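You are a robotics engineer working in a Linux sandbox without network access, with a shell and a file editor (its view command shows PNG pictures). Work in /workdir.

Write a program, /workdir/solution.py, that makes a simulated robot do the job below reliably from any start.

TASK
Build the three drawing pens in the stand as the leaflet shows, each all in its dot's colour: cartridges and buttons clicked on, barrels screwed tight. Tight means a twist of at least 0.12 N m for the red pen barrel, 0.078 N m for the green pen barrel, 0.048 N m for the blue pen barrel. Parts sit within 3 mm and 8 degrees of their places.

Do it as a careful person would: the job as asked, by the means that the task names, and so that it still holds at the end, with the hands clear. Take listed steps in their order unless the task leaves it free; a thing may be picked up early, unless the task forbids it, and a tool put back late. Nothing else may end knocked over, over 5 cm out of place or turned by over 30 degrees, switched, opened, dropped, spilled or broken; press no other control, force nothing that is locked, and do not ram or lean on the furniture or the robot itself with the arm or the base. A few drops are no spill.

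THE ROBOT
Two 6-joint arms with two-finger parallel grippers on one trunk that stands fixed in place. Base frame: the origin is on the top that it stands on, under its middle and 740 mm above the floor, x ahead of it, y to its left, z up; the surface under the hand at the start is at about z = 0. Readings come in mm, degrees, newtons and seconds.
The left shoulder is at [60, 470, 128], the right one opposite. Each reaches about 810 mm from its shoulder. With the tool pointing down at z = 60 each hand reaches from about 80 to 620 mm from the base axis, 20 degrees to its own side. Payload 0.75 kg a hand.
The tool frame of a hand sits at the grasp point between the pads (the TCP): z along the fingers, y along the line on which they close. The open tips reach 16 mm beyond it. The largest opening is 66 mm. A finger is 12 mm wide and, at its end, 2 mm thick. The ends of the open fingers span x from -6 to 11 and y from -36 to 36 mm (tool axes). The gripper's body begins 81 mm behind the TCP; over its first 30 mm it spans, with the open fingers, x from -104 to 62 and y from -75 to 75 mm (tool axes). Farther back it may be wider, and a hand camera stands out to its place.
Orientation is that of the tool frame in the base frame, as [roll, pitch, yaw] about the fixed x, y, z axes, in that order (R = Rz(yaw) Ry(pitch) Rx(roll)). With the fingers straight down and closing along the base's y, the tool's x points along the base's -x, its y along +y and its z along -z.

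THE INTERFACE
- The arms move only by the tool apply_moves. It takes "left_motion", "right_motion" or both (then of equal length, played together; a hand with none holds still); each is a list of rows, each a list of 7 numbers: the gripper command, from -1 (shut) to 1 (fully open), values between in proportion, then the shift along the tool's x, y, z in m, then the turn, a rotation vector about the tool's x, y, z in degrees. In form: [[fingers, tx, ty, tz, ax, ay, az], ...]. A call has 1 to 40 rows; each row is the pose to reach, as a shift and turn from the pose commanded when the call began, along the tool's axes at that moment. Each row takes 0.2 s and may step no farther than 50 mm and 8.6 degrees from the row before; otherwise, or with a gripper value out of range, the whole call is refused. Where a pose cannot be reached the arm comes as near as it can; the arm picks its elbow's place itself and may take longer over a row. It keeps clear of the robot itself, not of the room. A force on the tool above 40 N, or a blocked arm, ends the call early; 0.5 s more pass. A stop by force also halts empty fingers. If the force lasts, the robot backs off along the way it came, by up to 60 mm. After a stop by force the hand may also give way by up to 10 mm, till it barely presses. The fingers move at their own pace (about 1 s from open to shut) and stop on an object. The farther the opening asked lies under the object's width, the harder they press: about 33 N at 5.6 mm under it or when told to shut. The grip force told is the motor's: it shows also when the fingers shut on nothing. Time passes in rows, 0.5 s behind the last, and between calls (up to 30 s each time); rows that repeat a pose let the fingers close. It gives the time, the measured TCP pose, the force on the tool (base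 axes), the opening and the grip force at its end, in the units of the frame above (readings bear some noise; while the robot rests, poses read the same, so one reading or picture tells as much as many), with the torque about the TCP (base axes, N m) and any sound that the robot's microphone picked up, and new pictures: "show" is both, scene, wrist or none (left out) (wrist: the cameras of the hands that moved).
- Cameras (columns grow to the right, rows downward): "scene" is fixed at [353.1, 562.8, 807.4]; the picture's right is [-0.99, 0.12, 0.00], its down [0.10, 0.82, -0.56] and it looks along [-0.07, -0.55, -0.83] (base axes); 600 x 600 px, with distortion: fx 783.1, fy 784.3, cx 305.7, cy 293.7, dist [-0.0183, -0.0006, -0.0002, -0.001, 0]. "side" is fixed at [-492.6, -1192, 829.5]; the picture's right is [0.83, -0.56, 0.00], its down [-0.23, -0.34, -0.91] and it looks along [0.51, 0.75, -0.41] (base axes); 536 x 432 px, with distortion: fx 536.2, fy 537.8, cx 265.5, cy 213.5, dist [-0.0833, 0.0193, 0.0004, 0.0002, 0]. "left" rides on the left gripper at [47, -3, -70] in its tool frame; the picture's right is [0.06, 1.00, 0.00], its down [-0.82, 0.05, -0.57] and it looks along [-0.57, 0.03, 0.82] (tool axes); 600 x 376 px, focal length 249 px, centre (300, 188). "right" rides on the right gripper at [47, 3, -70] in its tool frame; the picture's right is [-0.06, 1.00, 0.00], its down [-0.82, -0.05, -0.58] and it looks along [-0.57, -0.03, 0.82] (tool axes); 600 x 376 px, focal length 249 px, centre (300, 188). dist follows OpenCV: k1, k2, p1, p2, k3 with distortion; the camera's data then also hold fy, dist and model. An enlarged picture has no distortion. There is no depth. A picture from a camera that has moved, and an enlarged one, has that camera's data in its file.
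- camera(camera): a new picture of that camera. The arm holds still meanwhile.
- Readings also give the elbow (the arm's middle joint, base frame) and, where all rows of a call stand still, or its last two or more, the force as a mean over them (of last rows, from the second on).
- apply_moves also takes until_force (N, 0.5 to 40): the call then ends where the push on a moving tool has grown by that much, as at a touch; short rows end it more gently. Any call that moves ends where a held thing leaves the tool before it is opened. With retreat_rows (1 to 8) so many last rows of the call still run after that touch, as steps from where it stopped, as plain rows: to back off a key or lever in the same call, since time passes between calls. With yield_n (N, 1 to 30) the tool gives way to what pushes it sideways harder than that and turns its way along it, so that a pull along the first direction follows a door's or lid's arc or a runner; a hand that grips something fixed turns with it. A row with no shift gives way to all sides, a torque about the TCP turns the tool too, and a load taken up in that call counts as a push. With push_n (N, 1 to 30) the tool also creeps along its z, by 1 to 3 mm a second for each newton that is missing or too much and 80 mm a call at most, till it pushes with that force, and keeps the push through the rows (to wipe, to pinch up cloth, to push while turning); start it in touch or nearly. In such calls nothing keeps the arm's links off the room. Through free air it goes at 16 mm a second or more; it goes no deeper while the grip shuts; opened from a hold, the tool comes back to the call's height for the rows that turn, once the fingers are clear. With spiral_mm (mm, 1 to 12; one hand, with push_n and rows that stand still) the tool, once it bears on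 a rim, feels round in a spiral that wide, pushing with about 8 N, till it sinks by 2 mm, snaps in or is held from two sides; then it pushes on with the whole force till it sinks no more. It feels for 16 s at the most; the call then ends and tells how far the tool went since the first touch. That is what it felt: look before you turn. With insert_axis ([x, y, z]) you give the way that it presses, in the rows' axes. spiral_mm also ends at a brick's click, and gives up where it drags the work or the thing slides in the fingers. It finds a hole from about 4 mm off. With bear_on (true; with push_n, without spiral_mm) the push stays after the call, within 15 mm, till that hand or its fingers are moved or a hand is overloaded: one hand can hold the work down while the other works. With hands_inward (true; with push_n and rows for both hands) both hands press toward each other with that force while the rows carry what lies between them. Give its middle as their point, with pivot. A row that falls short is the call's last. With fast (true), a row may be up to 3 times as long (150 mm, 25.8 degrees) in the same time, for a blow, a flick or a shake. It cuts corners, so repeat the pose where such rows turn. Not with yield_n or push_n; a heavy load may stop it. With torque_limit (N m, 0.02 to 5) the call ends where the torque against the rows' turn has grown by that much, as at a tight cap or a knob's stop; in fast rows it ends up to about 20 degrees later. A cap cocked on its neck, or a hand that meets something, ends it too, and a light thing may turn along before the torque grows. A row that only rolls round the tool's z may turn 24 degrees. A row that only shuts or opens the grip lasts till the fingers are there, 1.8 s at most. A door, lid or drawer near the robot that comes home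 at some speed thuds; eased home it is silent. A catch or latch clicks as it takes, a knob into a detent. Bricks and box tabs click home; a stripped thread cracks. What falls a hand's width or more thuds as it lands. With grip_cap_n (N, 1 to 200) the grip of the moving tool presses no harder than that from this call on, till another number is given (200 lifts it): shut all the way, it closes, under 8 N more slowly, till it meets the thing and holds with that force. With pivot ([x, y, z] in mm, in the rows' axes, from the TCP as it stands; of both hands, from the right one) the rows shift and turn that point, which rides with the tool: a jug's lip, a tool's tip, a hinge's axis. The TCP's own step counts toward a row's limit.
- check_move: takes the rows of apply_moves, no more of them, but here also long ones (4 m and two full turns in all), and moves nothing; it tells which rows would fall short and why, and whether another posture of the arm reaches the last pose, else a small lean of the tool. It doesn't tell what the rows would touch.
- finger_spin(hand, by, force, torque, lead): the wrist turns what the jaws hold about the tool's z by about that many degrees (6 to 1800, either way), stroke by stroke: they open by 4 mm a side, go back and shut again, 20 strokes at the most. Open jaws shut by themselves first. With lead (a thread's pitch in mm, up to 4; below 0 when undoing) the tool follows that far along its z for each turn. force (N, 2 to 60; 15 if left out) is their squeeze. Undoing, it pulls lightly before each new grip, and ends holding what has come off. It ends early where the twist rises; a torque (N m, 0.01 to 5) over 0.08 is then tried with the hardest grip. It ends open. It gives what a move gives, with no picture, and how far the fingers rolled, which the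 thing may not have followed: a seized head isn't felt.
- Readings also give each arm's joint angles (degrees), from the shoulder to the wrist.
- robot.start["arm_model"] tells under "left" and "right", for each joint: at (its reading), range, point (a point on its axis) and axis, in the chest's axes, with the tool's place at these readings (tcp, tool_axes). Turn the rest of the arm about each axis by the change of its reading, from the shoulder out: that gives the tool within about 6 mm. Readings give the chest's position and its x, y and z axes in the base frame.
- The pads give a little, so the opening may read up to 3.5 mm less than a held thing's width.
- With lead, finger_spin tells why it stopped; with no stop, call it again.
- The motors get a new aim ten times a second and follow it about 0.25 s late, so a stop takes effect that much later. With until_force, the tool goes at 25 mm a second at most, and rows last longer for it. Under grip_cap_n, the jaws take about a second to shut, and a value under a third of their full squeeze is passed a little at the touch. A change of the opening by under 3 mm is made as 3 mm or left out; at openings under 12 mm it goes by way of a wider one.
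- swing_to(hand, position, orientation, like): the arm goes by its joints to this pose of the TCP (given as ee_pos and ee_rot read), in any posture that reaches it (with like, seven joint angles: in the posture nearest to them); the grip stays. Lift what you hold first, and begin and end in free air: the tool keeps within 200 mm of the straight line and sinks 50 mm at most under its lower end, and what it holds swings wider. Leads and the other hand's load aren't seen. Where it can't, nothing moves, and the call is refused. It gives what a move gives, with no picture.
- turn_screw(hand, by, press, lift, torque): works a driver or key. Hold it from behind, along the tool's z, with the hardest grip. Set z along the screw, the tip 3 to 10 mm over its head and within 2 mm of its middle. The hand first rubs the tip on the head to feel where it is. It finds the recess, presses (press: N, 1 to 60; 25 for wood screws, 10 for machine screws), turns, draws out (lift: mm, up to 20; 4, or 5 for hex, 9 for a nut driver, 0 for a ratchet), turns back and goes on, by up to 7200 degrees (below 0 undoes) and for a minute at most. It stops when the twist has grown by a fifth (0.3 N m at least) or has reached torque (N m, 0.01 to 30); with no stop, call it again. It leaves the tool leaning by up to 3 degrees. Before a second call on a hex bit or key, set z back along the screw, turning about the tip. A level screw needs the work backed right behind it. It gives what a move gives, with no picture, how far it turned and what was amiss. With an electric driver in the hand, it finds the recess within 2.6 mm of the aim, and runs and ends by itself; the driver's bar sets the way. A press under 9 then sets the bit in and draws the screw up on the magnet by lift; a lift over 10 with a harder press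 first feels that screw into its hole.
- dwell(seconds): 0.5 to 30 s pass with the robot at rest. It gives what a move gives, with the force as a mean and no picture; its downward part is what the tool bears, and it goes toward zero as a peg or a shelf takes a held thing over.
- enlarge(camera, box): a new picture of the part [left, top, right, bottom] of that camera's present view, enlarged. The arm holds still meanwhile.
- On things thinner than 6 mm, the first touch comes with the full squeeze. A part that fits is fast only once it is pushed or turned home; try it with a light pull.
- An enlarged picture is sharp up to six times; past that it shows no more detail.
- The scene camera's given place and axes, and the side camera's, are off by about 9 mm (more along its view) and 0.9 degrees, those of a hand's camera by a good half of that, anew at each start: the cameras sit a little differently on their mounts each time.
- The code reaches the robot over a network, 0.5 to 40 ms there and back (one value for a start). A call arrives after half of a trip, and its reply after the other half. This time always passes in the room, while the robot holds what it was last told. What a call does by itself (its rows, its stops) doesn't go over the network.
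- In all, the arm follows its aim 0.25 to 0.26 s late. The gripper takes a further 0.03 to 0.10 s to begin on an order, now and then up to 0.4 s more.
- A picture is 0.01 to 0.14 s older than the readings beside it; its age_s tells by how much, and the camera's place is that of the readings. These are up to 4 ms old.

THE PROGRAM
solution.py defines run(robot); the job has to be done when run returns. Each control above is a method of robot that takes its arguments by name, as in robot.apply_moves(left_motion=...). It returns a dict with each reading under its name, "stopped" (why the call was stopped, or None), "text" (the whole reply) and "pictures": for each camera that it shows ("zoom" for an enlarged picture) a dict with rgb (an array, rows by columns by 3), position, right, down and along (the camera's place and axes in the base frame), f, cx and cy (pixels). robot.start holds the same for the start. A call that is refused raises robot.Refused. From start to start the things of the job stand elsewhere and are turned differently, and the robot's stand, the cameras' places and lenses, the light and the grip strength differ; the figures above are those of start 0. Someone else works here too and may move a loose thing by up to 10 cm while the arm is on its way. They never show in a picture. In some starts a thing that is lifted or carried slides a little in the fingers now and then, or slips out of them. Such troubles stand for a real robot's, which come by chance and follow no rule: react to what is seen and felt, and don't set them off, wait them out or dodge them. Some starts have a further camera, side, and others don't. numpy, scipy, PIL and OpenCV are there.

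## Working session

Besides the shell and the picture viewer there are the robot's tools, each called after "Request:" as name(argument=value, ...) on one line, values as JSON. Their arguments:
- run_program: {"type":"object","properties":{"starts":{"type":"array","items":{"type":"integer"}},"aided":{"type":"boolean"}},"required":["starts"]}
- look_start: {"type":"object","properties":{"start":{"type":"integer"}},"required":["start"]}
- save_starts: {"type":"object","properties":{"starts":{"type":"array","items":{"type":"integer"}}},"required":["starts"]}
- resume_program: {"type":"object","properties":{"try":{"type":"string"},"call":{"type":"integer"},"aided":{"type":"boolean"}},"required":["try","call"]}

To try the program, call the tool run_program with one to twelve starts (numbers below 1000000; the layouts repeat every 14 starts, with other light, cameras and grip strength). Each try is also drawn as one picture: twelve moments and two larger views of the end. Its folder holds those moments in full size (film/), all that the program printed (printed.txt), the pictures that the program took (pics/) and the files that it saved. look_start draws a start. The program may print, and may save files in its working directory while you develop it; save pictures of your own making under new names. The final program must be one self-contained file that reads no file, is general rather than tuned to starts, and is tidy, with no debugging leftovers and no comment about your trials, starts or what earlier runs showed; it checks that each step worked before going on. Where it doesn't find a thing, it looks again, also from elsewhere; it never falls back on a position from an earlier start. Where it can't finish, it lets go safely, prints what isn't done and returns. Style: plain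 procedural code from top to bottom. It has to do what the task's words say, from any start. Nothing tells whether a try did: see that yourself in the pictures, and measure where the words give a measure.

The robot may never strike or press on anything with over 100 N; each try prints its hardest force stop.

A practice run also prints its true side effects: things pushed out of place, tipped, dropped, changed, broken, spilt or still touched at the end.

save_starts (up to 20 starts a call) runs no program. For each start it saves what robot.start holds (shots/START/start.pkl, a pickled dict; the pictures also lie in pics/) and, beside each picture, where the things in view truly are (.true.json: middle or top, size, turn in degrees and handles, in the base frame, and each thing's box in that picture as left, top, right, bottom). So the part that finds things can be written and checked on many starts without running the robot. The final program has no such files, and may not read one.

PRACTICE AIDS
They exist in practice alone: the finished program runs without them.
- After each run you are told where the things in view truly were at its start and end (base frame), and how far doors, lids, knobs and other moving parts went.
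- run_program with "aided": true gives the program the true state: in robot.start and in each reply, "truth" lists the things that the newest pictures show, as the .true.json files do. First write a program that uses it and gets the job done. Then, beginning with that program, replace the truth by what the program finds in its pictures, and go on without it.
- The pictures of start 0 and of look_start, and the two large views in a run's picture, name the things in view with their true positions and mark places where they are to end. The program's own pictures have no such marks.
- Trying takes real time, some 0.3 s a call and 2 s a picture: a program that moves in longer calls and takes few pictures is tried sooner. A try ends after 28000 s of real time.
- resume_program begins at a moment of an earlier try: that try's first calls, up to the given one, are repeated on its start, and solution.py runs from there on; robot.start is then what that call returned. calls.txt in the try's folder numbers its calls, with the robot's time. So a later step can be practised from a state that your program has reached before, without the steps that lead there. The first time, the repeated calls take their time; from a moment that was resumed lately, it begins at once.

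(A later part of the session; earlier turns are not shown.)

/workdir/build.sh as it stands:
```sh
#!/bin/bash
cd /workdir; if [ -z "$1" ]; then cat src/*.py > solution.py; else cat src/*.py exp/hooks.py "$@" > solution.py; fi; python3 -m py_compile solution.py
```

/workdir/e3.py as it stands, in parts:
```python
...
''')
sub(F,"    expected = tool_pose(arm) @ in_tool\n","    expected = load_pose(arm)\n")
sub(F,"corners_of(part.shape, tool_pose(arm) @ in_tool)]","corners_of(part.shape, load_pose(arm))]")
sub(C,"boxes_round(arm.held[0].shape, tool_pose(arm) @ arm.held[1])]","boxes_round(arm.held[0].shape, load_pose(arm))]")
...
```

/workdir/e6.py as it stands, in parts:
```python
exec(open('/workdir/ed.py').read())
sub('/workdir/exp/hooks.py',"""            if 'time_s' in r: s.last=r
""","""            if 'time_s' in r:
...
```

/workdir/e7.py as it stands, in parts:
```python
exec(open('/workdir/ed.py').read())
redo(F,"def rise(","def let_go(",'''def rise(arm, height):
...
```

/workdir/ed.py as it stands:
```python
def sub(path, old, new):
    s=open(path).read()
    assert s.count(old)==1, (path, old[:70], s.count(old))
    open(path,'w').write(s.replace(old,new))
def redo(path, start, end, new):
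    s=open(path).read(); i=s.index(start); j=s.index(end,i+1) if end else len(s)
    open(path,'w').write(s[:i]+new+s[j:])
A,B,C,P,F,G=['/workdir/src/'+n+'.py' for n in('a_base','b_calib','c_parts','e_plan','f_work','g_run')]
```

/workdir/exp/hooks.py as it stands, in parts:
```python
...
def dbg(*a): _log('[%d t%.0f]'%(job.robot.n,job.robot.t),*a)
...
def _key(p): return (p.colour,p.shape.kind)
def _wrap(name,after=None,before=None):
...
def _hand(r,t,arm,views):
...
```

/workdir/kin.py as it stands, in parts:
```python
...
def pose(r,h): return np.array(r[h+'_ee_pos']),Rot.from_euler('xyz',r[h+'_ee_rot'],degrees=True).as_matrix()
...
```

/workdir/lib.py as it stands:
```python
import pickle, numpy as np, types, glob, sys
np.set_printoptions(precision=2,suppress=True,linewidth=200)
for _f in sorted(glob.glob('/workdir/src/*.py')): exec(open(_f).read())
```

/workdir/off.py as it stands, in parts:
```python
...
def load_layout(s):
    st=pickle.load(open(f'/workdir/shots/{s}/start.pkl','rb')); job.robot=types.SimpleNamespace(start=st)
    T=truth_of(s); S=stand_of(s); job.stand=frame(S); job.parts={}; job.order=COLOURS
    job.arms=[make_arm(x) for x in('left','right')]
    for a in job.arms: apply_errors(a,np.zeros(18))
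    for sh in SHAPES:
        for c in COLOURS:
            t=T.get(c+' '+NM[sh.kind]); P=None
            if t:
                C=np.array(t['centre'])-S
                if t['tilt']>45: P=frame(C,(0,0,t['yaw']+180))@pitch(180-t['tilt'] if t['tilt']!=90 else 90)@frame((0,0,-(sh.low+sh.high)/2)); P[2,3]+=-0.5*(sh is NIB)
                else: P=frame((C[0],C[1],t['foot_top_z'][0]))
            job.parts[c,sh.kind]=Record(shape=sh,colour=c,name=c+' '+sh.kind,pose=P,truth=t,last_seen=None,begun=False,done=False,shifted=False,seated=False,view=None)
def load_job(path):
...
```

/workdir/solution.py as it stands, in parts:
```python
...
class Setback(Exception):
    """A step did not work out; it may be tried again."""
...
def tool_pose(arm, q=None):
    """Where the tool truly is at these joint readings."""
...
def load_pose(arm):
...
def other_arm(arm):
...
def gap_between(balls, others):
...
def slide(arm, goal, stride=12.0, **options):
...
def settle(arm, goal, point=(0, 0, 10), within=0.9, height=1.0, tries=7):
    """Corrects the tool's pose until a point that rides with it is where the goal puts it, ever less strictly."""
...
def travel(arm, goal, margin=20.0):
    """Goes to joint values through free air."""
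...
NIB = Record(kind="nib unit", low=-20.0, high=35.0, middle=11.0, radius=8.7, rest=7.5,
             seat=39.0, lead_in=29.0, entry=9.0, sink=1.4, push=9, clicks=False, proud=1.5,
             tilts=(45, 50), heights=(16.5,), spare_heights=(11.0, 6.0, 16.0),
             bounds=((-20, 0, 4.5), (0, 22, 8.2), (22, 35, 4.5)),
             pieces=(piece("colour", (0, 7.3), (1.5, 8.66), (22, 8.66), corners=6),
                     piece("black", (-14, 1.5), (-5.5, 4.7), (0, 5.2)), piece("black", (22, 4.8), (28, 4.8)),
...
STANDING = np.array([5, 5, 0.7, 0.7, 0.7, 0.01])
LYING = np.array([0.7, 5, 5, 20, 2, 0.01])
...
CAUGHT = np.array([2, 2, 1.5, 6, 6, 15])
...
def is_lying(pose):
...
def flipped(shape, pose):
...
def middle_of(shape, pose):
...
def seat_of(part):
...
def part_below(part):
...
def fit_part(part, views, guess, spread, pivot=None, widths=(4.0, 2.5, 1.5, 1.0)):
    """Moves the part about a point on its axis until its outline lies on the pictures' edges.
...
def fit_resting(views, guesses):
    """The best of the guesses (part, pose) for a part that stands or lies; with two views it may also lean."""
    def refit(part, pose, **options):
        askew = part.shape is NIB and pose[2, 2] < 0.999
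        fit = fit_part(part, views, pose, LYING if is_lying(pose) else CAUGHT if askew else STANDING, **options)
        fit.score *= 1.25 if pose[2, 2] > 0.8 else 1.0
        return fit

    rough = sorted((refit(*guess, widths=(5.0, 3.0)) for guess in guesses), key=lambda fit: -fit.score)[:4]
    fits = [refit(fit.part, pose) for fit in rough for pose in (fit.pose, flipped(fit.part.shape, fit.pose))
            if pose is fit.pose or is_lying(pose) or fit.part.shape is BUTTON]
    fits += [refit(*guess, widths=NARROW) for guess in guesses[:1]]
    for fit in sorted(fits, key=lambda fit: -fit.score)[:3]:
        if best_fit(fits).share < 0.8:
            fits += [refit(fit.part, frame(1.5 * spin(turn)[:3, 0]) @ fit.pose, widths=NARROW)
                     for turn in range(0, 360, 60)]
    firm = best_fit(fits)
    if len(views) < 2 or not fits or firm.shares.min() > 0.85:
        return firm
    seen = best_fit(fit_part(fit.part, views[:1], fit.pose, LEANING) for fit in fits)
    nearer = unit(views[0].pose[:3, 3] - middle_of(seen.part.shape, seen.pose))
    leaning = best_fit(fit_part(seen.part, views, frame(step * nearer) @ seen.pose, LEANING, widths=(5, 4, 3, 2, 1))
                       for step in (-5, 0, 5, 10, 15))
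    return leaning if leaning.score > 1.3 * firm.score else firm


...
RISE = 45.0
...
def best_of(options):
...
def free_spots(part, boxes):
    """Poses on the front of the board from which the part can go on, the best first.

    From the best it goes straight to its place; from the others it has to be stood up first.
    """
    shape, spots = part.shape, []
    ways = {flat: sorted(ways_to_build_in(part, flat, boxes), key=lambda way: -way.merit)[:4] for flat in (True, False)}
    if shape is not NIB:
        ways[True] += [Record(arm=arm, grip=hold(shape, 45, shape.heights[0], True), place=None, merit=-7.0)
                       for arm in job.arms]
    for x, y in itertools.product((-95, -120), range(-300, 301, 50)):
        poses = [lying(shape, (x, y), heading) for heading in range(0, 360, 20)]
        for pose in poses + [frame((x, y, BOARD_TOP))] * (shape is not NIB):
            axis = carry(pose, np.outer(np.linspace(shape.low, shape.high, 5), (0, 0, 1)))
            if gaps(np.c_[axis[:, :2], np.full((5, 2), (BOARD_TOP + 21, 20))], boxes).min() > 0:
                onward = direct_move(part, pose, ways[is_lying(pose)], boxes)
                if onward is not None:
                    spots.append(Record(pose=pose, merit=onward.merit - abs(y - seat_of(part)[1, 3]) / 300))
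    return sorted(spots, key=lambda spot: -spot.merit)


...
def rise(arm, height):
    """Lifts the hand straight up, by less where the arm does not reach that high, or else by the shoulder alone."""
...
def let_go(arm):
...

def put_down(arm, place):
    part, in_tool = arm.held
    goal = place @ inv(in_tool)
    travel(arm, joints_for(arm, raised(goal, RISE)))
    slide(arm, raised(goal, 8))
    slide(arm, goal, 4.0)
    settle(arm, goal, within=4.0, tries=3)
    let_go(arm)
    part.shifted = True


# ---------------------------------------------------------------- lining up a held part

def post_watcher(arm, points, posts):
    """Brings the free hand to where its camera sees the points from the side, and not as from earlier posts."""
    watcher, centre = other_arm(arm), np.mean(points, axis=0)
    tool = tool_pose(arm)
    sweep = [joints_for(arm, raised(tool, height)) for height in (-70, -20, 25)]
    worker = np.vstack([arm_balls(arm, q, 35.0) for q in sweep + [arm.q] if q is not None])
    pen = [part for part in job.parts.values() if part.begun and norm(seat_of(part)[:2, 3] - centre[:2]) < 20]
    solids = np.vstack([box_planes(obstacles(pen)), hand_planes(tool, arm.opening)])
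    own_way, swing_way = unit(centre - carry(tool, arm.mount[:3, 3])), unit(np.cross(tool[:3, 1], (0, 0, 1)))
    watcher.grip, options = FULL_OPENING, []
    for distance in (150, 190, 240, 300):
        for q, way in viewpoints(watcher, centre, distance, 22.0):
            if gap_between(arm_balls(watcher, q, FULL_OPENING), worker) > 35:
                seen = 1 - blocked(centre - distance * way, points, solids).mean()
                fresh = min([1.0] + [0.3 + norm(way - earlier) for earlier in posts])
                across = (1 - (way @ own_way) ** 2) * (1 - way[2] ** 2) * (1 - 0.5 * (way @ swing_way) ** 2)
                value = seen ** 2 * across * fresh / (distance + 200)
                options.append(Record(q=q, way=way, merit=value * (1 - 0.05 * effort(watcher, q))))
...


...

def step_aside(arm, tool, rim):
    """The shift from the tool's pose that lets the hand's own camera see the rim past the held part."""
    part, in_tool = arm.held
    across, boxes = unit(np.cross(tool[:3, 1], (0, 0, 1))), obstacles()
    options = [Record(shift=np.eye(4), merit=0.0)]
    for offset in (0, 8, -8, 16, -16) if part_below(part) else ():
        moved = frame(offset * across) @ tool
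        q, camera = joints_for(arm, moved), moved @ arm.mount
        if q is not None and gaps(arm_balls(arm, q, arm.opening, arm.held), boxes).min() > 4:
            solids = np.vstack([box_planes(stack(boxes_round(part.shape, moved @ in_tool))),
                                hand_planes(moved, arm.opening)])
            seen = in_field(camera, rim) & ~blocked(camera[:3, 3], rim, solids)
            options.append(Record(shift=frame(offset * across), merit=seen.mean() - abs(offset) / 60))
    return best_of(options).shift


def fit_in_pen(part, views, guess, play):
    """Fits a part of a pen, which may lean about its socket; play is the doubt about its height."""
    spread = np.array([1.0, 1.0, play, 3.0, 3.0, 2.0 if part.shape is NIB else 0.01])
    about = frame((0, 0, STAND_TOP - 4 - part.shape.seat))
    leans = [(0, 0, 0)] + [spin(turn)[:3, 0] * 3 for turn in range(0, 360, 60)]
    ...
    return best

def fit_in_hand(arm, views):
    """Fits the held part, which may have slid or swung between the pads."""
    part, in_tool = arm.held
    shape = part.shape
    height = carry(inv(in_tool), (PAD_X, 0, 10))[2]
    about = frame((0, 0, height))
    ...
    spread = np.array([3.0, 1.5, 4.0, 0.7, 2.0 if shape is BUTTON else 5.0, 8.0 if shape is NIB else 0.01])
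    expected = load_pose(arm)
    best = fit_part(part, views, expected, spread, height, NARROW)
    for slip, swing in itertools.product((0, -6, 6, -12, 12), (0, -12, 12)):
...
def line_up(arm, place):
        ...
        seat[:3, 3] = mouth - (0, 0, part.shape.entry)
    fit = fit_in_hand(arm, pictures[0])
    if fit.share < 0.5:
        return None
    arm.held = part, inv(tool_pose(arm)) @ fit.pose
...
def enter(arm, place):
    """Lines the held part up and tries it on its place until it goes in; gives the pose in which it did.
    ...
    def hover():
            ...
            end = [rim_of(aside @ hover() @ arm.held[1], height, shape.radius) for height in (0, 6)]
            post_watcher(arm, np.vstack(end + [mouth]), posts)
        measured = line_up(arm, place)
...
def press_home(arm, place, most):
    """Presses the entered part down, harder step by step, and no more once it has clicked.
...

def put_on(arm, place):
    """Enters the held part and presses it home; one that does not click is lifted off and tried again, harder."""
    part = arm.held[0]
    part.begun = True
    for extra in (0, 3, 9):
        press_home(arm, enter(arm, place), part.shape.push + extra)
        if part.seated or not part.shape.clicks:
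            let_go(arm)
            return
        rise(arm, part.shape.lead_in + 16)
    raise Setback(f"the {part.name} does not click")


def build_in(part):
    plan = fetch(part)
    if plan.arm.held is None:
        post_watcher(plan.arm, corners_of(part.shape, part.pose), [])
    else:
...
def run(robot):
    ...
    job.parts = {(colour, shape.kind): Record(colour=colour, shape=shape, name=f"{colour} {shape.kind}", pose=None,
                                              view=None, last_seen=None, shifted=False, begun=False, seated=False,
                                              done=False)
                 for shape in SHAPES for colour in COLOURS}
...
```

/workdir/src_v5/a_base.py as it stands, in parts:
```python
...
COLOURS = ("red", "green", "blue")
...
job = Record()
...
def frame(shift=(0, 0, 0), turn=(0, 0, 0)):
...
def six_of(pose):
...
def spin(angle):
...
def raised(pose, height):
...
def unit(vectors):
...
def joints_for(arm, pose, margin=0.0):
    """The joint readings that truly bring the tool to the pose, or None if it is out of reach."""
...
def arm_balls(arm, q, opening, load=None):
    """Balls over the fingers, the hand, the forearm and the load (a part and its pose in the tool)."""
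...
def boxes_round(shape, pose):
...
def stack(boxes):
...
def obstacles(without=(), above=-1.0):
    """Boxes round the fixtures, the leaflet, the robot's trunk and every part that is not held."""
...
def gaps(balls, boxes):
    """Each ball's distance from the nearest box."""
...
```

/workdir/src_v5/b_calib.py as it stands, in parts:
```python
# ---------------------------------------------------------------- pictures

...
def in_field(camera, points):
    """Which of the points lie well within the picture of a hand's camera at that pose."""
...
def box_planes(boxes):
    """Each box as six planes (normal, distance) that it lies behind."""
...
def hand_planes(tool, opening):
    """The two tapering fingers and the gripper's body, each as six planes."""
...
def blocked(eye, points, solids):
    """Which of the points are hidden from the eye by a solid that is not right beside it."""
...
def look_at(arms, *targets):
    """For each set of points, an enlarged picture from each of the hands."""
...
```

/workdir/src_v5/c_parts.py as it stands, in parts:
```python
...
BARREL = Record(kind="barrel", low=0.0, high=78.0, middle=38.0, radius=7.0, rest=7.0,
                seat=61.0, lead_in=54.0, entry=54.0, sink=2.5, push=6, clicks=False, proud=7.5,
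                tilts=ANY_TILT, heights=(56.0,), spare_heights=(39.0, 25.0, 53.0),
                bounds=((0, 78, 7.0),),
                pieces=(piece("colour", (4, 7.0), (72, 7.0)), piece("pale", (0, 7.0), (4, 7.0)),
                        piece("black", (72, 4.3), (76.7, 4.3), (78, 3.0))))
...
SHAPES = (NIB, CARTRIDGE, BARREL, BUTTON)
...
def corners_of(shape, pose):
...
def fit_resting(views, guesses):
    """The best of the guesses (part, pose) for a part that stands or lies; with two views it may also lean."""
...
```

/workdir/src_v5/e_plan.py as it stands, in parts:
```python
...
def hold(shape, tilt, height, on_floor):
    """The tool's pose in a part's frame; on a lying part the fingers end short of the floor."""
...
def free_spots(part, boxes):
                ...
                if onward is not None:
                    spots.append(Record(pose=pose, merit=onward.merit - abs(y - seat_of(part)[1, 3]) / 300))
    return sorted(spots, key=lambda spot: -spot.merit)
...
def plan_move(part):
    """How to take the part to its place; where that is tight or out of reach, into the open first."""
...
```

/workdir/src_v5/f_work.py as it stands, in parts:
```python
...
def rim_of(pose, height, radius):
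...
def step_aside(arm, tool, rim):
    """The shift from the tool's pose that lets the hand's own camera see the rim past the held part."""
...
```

```bash
cd /workdir; ls runs/046_start30011/state_* | tr '\n' ' '; cat > tmp_u.py <<'E'
exec(open('/workdir/off.py').read())
load_job('/workdir/runs/046_start30011/state_0370.pkl')
part=job.parts['red','barrel']; plan=plan_move(part); arm=plan.arm; arm.held=(part,inv(plan.grip)); part.pose=None; arm.opening=13.3
sh=part.shape; place=plan.place; tool=raised(place,sh.lead_in+16)@plan.grip
print(np.round(tool,1))
rim=np.vstack([rim_of(place, sh.entry + h, 4.8) for h in (0.5,-5)])
across=unit(np.cross(tool[:3,1],(0,0,1))); boxes=obstacles()
for offset in (-32,-24,-16,-8,0,8,16,24,32):
    moved=frame(offset*across)@tool; cam=moved@arm.mount; q=joints_for(arm,moved)
    solids=np.vstack([box_planes(stack(boxes_round(sh,moved@inv(plan.grip)))),hand_planes(moved,2*sh.radius)])
    print(offset,q,None if q is None else gaps(arm_balls(arm,q,arm.opening,arm.held),boxes).min(),in_field(cam,rim).mean(),(~blocked(cam[:3,3],rim,solids)).mean())
print(six_of(arm.mount), six_of(arm.given_mount), six_of(step_aside(arm,tool,rim)))
E
python3 tmp_u.py; grep -E "^(38[2-9]|39[0-5]) " runs/046_start30011/moves.txt | cut -c1-200
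```

```text
runs/046_start30011/state_0074.pkl runs/046_start30011/state_0110.pkl runs/046_start30011/state_0170.pkl runs/046_start30011/state_0222.pkl runs/046_start30011/state_0278.pkl runs/046_start30011/state_0314.pkl runs/046_start30011/state_0370.pkl runs/046_start30011/state_0520.pkl runs/046_start30011/state_0637.pkl runs/046_start30011/state_0738.pkl runs/046_start30011/state_0777.pkl runs/046_start30011/state_0816.pkl [[  0.1   1.    0.1   6.4]
 [  0.7  -0.2   0.7  50.8]
 [  0.7   0.   -0.7 191.8]
 [  0.    0.    0.    1. ]]
-32 [ 58.43  37.5   52.01  20.8   50.1  150.81] 25.51640467348704 1.0 0.25
-24 [ 58.11  35.44  55.61  21.54  48.76 149.7 ] 19.427304952811173 1.0 0.25
-16 [ 57.78  33.51  58.94  22.27  47.56 148.61] 14.621478239184626 1.0 0.25
-8 [ 57.44  31.69  62.06  23.01  46.49 147.52] 12.093826107564738 1.0 0.25
0 [ 57.09  29.95  64.99  23.75  45.52 146.43] 12.019526173623461 1.0 0.0
8 [ 56.73  28.27  67.77  24.5   44.64 145.34] 12.184765470727864 1.0 0.0
16 [ 56.36  26.66  70.41  25.26  43.85 144.24] 14.126809496485162 1.0 0.0
24 [ 55.98  25.09  72.94  26.02  43.13 143.14] 18.54660315647582 1.0 0.0
32 [ 55.59  23.57  75.37  26.79  42.47 142.04] 23.602393266452598 1.0 0.0
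[ 41.38  10.47 -66.62 -27.39 -28.05  90.26] [ 48.19   1.86 -69.62 -26.86 -28.49  90.24] [0. 0. 0. 0. 0. 0.]
382 709 right 4 fetch/pick_up/rise/follow [404.6, -137.3, 122.3] [27.7, 36.0, 0.0, 68.7, 42.6, 95.2, 63.7] [1.5, 0.6, -6.8] 13.3
383 714 right 20 build_in/put_on/enter/travel/follow [354.0, 89.9, 185.7] [57.4, 30.4, 0.0, 64.9, 22.5, 45.2, 147.1] [-5.3, -8.9, -0.9] 13.3
384 714 right 1 build_in/put_on/enter/slide/follow [349.9, 89.8, 183.3] [57.4, 30.4, 0.0, 65.2, 23.8, 45.6, 146.4] [10.3, 16.2, 0.4] 13.3
385 715 right 1 build_in/put_on/enter/slide/follow [353.8, 89.2, 186.0] [57.0, 30.3, 0.0, 65.2, 24.0, 45.2, 146.1] [2.4, 3.9, -4.9] 13.3
386 725 left 40 enter/post_watcher/travel/follow [249.8, 129.9, 174.1] [85.3, -4.1, 0.0, 125.6, -71.3, 58.4, 109.7] [-0.1, -2.4, 3.6] 65.6
387 726 left 5 enter/post_watcher/travel/follow [234.6, 120.0, 170.8] [87.9, -3.9, 0.0, 126.7, -73.6, 57.3, 113.0] [0.0, -2.9, 4.1] 65.6
388 727 left 1 build_in/put_on/enter/line_up/look_at/snap [234.5, 120.1, 170.7] [87.9, -3.9, 0.0, 126.7, -73.6, 57.3, 113.0] [0.0, -1.8, 3.4] 65.6
388 727 right 1 build_in/put_on/enter/line_up/look_at/snap [354.6, 90.1, 194.2] [57.0, 29.9, 0.0, 64.6, 24.0, 45.2, 146.1] [2.4, 4.5, -3.3] 13.3
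393 729 right 4 enter/peck/slide/follow [357.3, 87.8, 176.7] [56.6, 30.7, 0.0, 66.3, 25.3, 44.0, 144.7] [0.9, 1.0, 4.1] 13.3
394 730 right 1 enter/peck/slide/follow [357.5, 87.0, 174.2] [56.6, 30.6, 0.0, 66.9, 25.3, 43.5, 144.3] [12.1, 16.7, 1.1] 13.3
395 731 right 2 build_in/put_on/enter/peck [357.8, 88.2, 173.9] [56.5, 30.9, 0.0, 66.7, 25.9, 43.5, 144.1] [-8.2, -9.9, 3.1] 13.3
```

```bash
cd /workdir; cat > tmp_u.py <<'E'
exec(open('/workdir/off.py').read())
load_job('/workdir/runs/046_start30011/state_0370.pkl')
part=job.parts['red','barrel']; plan=plan_move(part); arm=plan.arm; arm.held=(part,inv(plan.grip)); part.pose=None; arm.opening=13.3
sh=part.shape; place=plan.place
for tilt in (45,30,15):
  grip=hold(sh,tilt,56,False); tool=raised(place,sh.lead_in+16)@grip
  rim=np.vstack([rim_of(place, sh.entry + h, 4.8) for h in (0.5,-5)])
  across=unit(np.cross(tool[:3,1],(0,0,1)))
  print(tilt)
  for b in (-24,-16,-8,0,8,16,24):
    r=[]
    for offset in (-32,-24,-16,-8,0,8,16,24,32):
        moved=frame(offset*across+b*tool[:3,1])@tool; cam=moved@arm.mount
        solids=np.vstack([box_planes(stack(boxes_round(sh,moved@inv(grip)))),hand_planes(moved,13.3)])
        r.append((in_field(cam,rim)&~blocked(cam[:3,3],rim,solids)).mean())
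    print('%4d'%b,np.round(r,2))
import glob
for f in sorted(glob.glob('/workdir/runs/04[0-3]*/')):
    s=sorted(glob.glob(f+'state_*.pkl'))
    if s:
        d=pickle.load(open(s[0],'rb')); print(f[-14:],*[np.round(a.mount[:3,3],1) for a in d['arms']])
E
python3 tmp_u.py
```

```text
45
 -24 [0. 0. 0. 0. 0. 0. 0. 0. 0.]
 -16 [0. 0. 0. 0. 0. 0. 0. 0. 0.]
  -8 [0. 0. 0. 0. 0. 0. 0. 0. 0.]
   0 [0.08 0.08 0.08 0.04 0.   0.   0.   0.   0.  ]
   8 [0.75 0.75 0.75 0.58 0.29 0.   0.   0.   0.  ]
  16 [1.   1.   1.   1.   0.62 0.25 0.   0.   0.  ]
  24 [0.54 0.46 0.42 0.38 0.29 0.08 0.   0.   0.  ]
30
 -24 [0.   0.   0.   0.   0.   0.   0.25 0.96 1.  ]
 -16 [0.   0.   0.   0.   0.   0.   0.25 0.96 1.  ]
  -8 [0.   0.   0.   0.   0.   0.   0.25 0.96 1.  ]
   0 [0.   0.04 0.04 0.   0.   0.   0.   0.58 1.  ]
   8 [0.75 0.75 0.75 0.33 0.   0.   0.   0.42 1.  ]
  16 [1.   1.   0.96 0.38 0.   0.   0.   0.42 1.  ]
  24 [0.46 0.38 0.29 0.04 0.   0.   0.   0.42 1.  ]
15
 -24 [0.   0.   0.   0.   0.58 1.   1.   1.   1.  ]
 -16 [0.   0.   0.   0.   0.58 1.   1.   1.   1.  ]
  -8 [0.   0.   0.   0.   0.33 0.88 1.   1.   1.  ]
   0 [0.   0.   0.   0.   0.   0.67 1.   1.   1.  ]
   8 [0.   0.   0.   0.   0.   0.71 1.   1.   1.  ]
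  16 [0.   0.   0.   0.   0.42 1.   1.   1.   1.  ]
  24 [0.   0.   0.   0.   0.58 1.   1.   1.   1.  ]
s/040_start77/ [ 46.7   0.7 -64.5] [ 51.1   4.3 -71.1]
s/040_start85/ [ 44.8  -4.2 -68.4] [ 39.5  -1.6 -67.6]
s/040_start86/ [ 40.1  -1.4 -57.8] [ 51.7   4.6 -71.7]
s/040_start87/ [ 54.5  -0.7 -73.3] [ 45.8  -1.2 -65.4]
s/040_start88/ [ 41.8  -5.  -65.6] [ 48.    5.1 -69.2]
s/040_start89/ [ 53.7   1.6 -74.3] [ 55.1   8.6 -74.7]
s/040_start90/ [ 44.4 -11.6 -73.7] [ 54.8   0.4 -78.9]
s/040_start92/ [ 43.5  -5.4 -68.6] [ 44.8   1.3 -72. ]
s/040_start93/ [ 43.   -2.4 -69.9] [ 52.1   6.4 -81.3]
s/040_start94/ [ 47.9  -4.2 -75.1] [ 41.7  -3.9 -68.8]
s/040_start95/ [ 50.2   0.2 -68.8] [ 49.4  -0.8 -67. ]
s/040_start96/ [ 44.4   2.9 -74.6] [ 48.4   5.1 -73.8]
/041_start100/ [ 47.8  -3.3 -73.2] [ 46.8   0.8 -66.3]
/041_start101/ [ 53.1  -3.9 -79.1] [ 54.1   8.  -69. ]
/041_start102/ [ 39.   -2.8 -66.6] [ 52.7   4.7 -71.4]
/041_start103/ [ 46.4  -8.  -64.9] [ 56.4  -1.3 -72.3]
/041_start104/ [ 40.5  -1.5 -60.1] [ 40.1   3.6 -63. ]
/041_start106/ [ 46.2  -1.2 -62.4] [ 54.4   3.2 -70.5]
/041_start107/ [ 51.5   2.6 -81.6] [ 54.1  -0.4 -74.9]
/041_start108/ [ 49.8  -8.3 -63. ] [ 47.1  -1.4 -68.4]
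/041_start109/ [ 52.4  -4.8 -68.4] [ 47.9   5.8 -68.1]
s/041_start97/ [ 44.   -4.9 -73.5] [ 49.6   2.9 -70.8]
s/041_start98/ [ 46.8  -6.2 -68.8] [ 45.3  -0.5 -70.2]
s/041_start99/ [ 54.   -1.  -80.1] [ 45.3   3.5 -65.1]
/042_start108/ [ 49.8  -8.4 -62.9] [ 47.2  -1.3 -68.3]
/042_start110/ [ 50.7 -11.7 -68.1] [ 44.4   5.5 -67.7]
/042_start111/ [ 46.3   1.8 -68. ] [ 49.8   0.6 -72. ]
/042_start112/ [ 53.8   0.4 -74.3] [ 45.4   1.4 -68.7]
/042_start113/ [ 50.2  -2.3 -72.2] [ 35.   -2.8 -62.8]
/042_start114/ [ 47.3  -6.7 -72.3] [ 43.6  -1.1 -71. ]
/042_start115/ [ 43.6  -2.  -70. ] [ 44.9   2.2 -66.1]
/042_start120/ [ 51.8  -3.5 -64.9] [ 42.8  -1.7 -65.2]
/043_start110/ [ 50.6 -11.8 -68. ] [ 44.5   5.5 -67.8]
/043_start112/ [ 53.8   0.4 -74.3] [ 45.4   1.4 -68.6]
/043_start114/ [ 47.2  -7.  -72.4] [ 43.6  -1.2 -71. ]
/043_start120/ [ 52.1  -3.6 -65.1] [ 42.7  -1.3 -64.7]
/043_start121/ [ 48.4   3.  -70.7] [ 46.    4.6 -68.7]
/043_start122/ [ 53.4  -8.6 -80.2] [ 51.5   0.5 -75.3]
/043_start123/ [ 49.3  -2.3 -71.7] [ 53.1   0.8 -73.3]
/043_start124/ [ 37.3   0.1 -65.5] [ 50.1  -1.7 -73.3]
```

```bash
cd /workdir; cat > tmp_e.py <<'E'
exec(open('/workdir/ed.py').read())
# --- a part that was put down does not turn end for end by itself
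sub(C,'''    """The best of the guesses (part, pose) for a part that stands or lies; with two views it may also lean."""
    def refit(part, pose, **options):
        askew = part.shape is NIB and pose[2, 2] < 0.999
        fit = fit_part(part, views, pose, LYING if is_lying(pose) else CAUGHT if askew else STANDING, **options)
        fit.score *= 1.25 if pose[2, 2] > 0.8 else 1.0
        return fit
''','''    """The best of the guesses (part, pose) for a part that stands or lies; with two views it may also lean.

    A part that the robot has put down itself is unlikely to have turned end for end.
    """
    def refit(part, pose, **options):
        askew = part.shape is NIB and pose[2, 2] < 0.999
        turned = part.view is None and part.pose is not None and pose[:3, 2] @ part.pose[:3, 2] < -0.7
        fit = fit_part(part, views, pose, LYING if is_lying(pose) else CAUGHT if askew else STANDING, **options)
        fit.score *= 0.6 if turned else 1.25 if pose[2, 2] > 0.8 else 1.0
        return fit
''')
sub(F,'''def fit_in_hand(arm, views):
    """Fits the held part, which may have slid or swung between the pads."""
    part, in_tool = arm.held
    shape = part.shape
''','''def fit_in_hand(arm, views, in_tool):
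    """Fits the held part, which may have slid or swung between the pads since it had that pose in the tool."""
    part = arm.held[0]
    shape = part.shape
''')
sub(F,'''    expected = load_pose(arm)
    best = fit_part(part, views, expected''','''    expected = tool_pose(arm) @ in_tool
    best = fit_part(part, views, expected''')
sub(F,'''    fit = fit_in_hand(arm, pictures[0])
    if fit.share < 0.5:
''','''    fit, turned = (fit_in_hand(arm, pictures[0], pose) for pose in (in_tool, flipped(part.shape, in_tool)))
    if turned.share > 0.65 and turned.score > 1.15 * fit.score:
        arm.held = part, inv(tool_pose(arm)) @ turned.pose
        raise Setback(f"the {part.name} is held the wrong way up")
    if fit.share < 0.5:
''')
# --- stepping aside in both directions
redo(F,'def step_aside','def fit_in_pen','''def step_aside(arm, tool, rim):
    """The shift from the tool's pose that lets the hand's own camera see the rim past the fingers and their part."""
    (part, in_tool), watcher = arm.held, other_arm(arm)
    across = unit(np.cross(tool[:3, 1], (0, 0, 1)))
    ways, boxes = np.array([across, np.cross((0, 0, 1), across)]), obstacles()
    fellow = arm_balls(watcher, watcher.q, watcher.opening)
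    options = [Record(shift=np.eye(4), merit=0.0)]
    for offset in itertools.product(range(-24, 25, 8), range(-16, 17, 8)) if part_below(part) else ():
        moved = frame(offset @ ways) @ tool
        q, camera = joints_for(arm, moved), moved @ arm.mount
        balls = None if q is None else arm_balls(arm, q, arm.opening, arm.held)
        if q is not None and gaps(balls, boxes).min() > 4 and gap_between(balls, fellow) > 20:
            solids = np.vstack([box_planes(stack(boxes_round(part.shape, moved @ in_tool))),
                                hand_planes(moved, arm.opening)])
            seen = in_field(camera, rim) & ~blocked(camera[:3, 3], rim, solids)
            options.append(Record(shift=frame(offset @ ways), merit=seen.mean() - norm(offset) / 60))
    return best_of(options).shift


''')
sub(F,'''def post_watcher(arm, points, posts):
    """Brings the free hand to where its camera sees the points from the side, and not as from earlier posts."""
    watcher, centre = other_arm(arm), np.mean(points, axis=0)
    tool = tool_pose(arm)
    sweep = [joints_for(arm, raised(tool, height)) for height in (-70, -20, 25)]
''','''def post_watcher(arm, points, posts, onward=()):
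    """Brings the free hand to where its camera sees the points from the side, and not as from earlier posts.

    It leaves the working hand room to go up and down, also at the onward poses.
    """
    watcher, centre = other_arm(arm), np.mean(points, axis=0)
    tool = tool_pose(arm)
    sweep = [joints_for(arm, raised(pose, height)) for pose in (tool, *onward) for height in (-70, -20, 25)]
''')
sub(F,"FULL_OPENING), worker) > 35:","FULL_OPENING), worker) > 30:")
sub(F,"post_watcher(arm, np.vstack(end + [mouth]), posts)","post_watcher(arm, np.vstack(end + [mouth]), posts, [hover()])")
# --- letting go only over the seat
redo(F,'def put_on','def build_in','''def put_on(arm, place):
    """Enters the held part and presses it home.

    One that has gone down beside its pen is lifted off and tried again; so is one that does not click, harder.
    """
    part = arm.held[0]
    shape, part.begun = part.shape, True
    for extra in (0, 3, 9):
        press_home(arm, enter(arm, place), shape.push + extra * shape.clicks)
        if part.seated or (not shape.clicks and norm(load_pose(arm)[:2, 3] - seat_of(part)[:2, 3]) < 7):
            let_go(arm)
            return
        rise(arm, shape.lead_in + 16)
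    raise Setback(f"the {part.name} does not go home")


''')
# --- something on the spot
redo(F,'def put_down','# ------','''def put_down(arm, place):
    """Sets the held part down; if it first meets something that has been laid there, the spot is given up."""
    part, in_tool = arm.held
    goal = place @ inv(in_tool)
    travel(arm, joints_for(arm, raised(goal, RISE)))
    for height, stride in ((8, 12.0), (0, 4.0)):
        slide(arm, raised(goal, height), stride)
        if tool_pose(arm)[2, 3] > goal[2, 3] + height + 5 and part.refused_at is None:
            part.refused_at = middle_of(part.shape, place)
            raise Setback(f"something lies where the {part.name} is to be put down")
    settle(arm, goal, within=4.0, tries=3)
    let_go(arm)
    part.shifted = True


''')
sub(P,'''    for x, y in itertools.product((-95, -120), range(-300, 301, 50)):
        poses''','''    taken = [other.refused_at[1] for other in job.parts.values() if other.refused_at is not None]
    for x, y in itertools.product((-95, -120), range(-300, 301, 50)):
        if any(abs(y - near) < 80 for near in taken):
            continue
        poses''')
sub(G,'''view=None, last_seen=None, shifted=False, begun=False, seated=False,
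                                              done=False)''','''view=None, last_seen=None, refused_at=None, shifted=False, begun=False,
                                              seated=False, done=False)''')
E
python3 tmp_e.py; sed -i 's/last_seen=None,begun/last_seen=None,refused_at=None,begun/' off.py; ./build.sh; awk 'length>120' solution.py; diff solution.py solution_044.py | wc -l; cp solution_044.py solution.py; sed -n 200,360p src/b_calib.py | grep -n -A28 "def look_at"
```

```text
123
86:def look_at(arms, *targets):
87-    """For each set of points, an enlarged picture from each of the hands."""
88-    views = snap(*arms)
89-    for arm, view in zip(arms, views):
90-        gauge(arm, view)
91-    return [[zoom(arm.side, view, points, 12.0) for arm, view in zip(arms, views)] for points in targets]
92-
93-
94-# ---------------------------------------------------------------- places to look from
95-
96-def viewpoints(arm, point, distance, margin=25.0):
97-    """Joint values from which the hand's camera sees the point past the fingers, with the way that it looks."""
98-    ray = arm.mount[:3, :3] @ unit(np.array([0, -0.36, 1]))
99-    ahead = frame(-arm.mount[:3, 3] - distance * ray)
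100-    out = bearing(point - carry(arm.base, arm.shoulder))
101-    boxes = obstacles()
102-    found = []
103-    for swing, tilt, roll in itertools.product((0, -35, 35, -70, 70), (-20, 0, 15, 30, 45, 60), range(-150, 151, 30)):
104-        pose = frame(point, (0, 0, out + swing)) @ pitch(180 - tilt) @ spin(roll) @ ahead
105-        q = joints_for(arm, pose, 4.0)
106-        if q is not None and abs(q[3]) < 100 and gaps(arm_balls(arm, q, arm.grip), boxes).min() > margin:
107-            found.append((q, pose[:3, :3] @ ray))
108-    return found
109-
110-
111-def effort(arm, q):
112-    return np.abs((q - arm.q) * (2, 2, 2, 1, 1, 1)).max() / 100
113-
114-
```

```bash
cd /workdir; cat > tmp_e.py <<'E'
exec(open('/workdir/ed.py').read())
sub(P,'''        if any(abs(y - near) < 80 for near in taken):
            continue
''','''        cost = abs(y - seat_of(part)[1, 3]) / 300 + 6 * any(abs(y - near) < 80 for near in taken)
''')
sub(P,"merit=onward.merit - abs(y - seat_of(part)[1, 3]) / 300))","merit=onward.merit - cost))")
E
python3 tmp_e.py; for s in 138 139 30011; do ls runs/045_start$s/pics | head -5; done; cat runs/045_start138/pics/$(ls runs/045_start138/pics | grep json | head -1); grep -n "_hand" exp/hooks.py; head -3 runs/045_start138/calls.txt | cut -c1-300
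```

```text
000_left.json
000_left.png
000_right.json
000_right.png
000_scene.json
000_left.json
000_left.png
000_right.json
000_right.png
000_scene.json
000_left.json
000_left.png
000_right.json
000_right.png
000_scene.json
{"position": [255.9, 383.0, 362.7], "right": [-0.0609, 0.9981, 0.0049], "down": [0.8217, 0.0474, 0.5679], "along": [0.5666, 0.0387, -0.8231], "f": 249.3, "cx": 300.0, "cy": 188.0, "age_s": 0.034}61:def _hand(r,t,arm,views):
64:_wrap('fit_resting',_rest); _wrap('fit_in_pen',_pen); _wrap('fit_in_hand',_hand)
81:_wrap('clear_hand',None,lambda arm: dbg('clear hand',arm.side))
1 1.4 s apply_moves
2 3.5 s apply_moves
3 3.5 s enlarge
```

```bash
cd /workdir; python3 - <<'E'
import json
exec(open('/workdir/ed.py').read())
sub('/workdir/exp/hooks.py',"def _hand(r,t,arm,views):\n","def _hand(r,t,arm,views,in_tool):\n    if in_tool is not arm.held[1]: return dbg('  hand flipped sc %.0f sh %.2f'%(r.score,r.share))\n")
open('/workdir/exp/hooks.py','a').write("_wrap('step_aside',lambda r,t,arm,tool,rim: dbg('  aside',np.round(r[:2,3]),'%.0f'%norm(r[:3,3]),'cpu %.2f'%t))\n")
plain=[json.load(open(f'/workdir/runs/045_start{s}/pics/000_scene.json'))['position'] for s in (138,139,30011)]
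open('/workdir/exp/flips.py','w').write('''
_plain=%r
_inj={}
def _setup():
    if not _inj:
        p=np.array(job.robot.start['pictures']['scene']['position'])
        rng=np.random.default_rng(int(abs(p[0]*100+p[1]*10)))
        on=min(norm(p-q) for q in _plain)>0.3
        _inj.update(rng=rng,flip={(COLOURS[rng.integers(3)],s.kind) for s in SHAPES if on},beside={COLOURS[rng.integers(3)]} if on else set())
        dbg('INJECT',_inj['flip'],_inj['beside'])
_pick=pick_up
def pick_up(part,plan):
    _pick(part,plan)
    if _inj.get('armed')==_key(part) and plan.kind=='build': _inj['flip'].discard(_key(part)); _inj['armed']=None
_la=look_again
def look_again(arm,part):
    _setup(); _la(arm,part)
    if _key(part) in _inj['flip'] and part.pose is not None and is_lying(part.pose) and not part.begun:
        if _inj.get('armed')!=_key(part): _inj['armed']=_key(part); _inj['way']=None
        part.view=part.view
        true=fit_resting([look_at([arm], corners_of(part.shape, part.pose))[0][0]],[(part,part.pose)])
        if _inj['way'] is None or _inj.get('at') is None or norm(_inj['at']-middle_of(part.shape,part.pose))>10:
            if part.shifted: return
            _inj['way']=-part.pose[:3,2]; _inj['at']=middle_of(part.shape,part.pose)
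        if part.pose[:3,2]@_inj['way']<0: part.pose=flipped(part.shape,part.pose)
        dbg('FLIPPED belief',part.name)
_peck=peck
def peck(arm,place,sink):
    part=arm.held[0]; _setup()
    if part.shape is BARREL and part.colour in _inj['beside']:
        _inj['beside'].discard(part.colour); dbg('BESIDE',part.name)
        return _peck(arm,frame(12.5*spin(_inj['rng'].uniform(0,360))[:3,0])@place,sink)
    return _peck(arm,place,sink)
'''%plain)
E
sed -i '/true=fit_resting/d; /part.view=part.view/d' exp/flips.py; ./build.sh exp/full.py exp/flips.py
```

```text
(no output)
```

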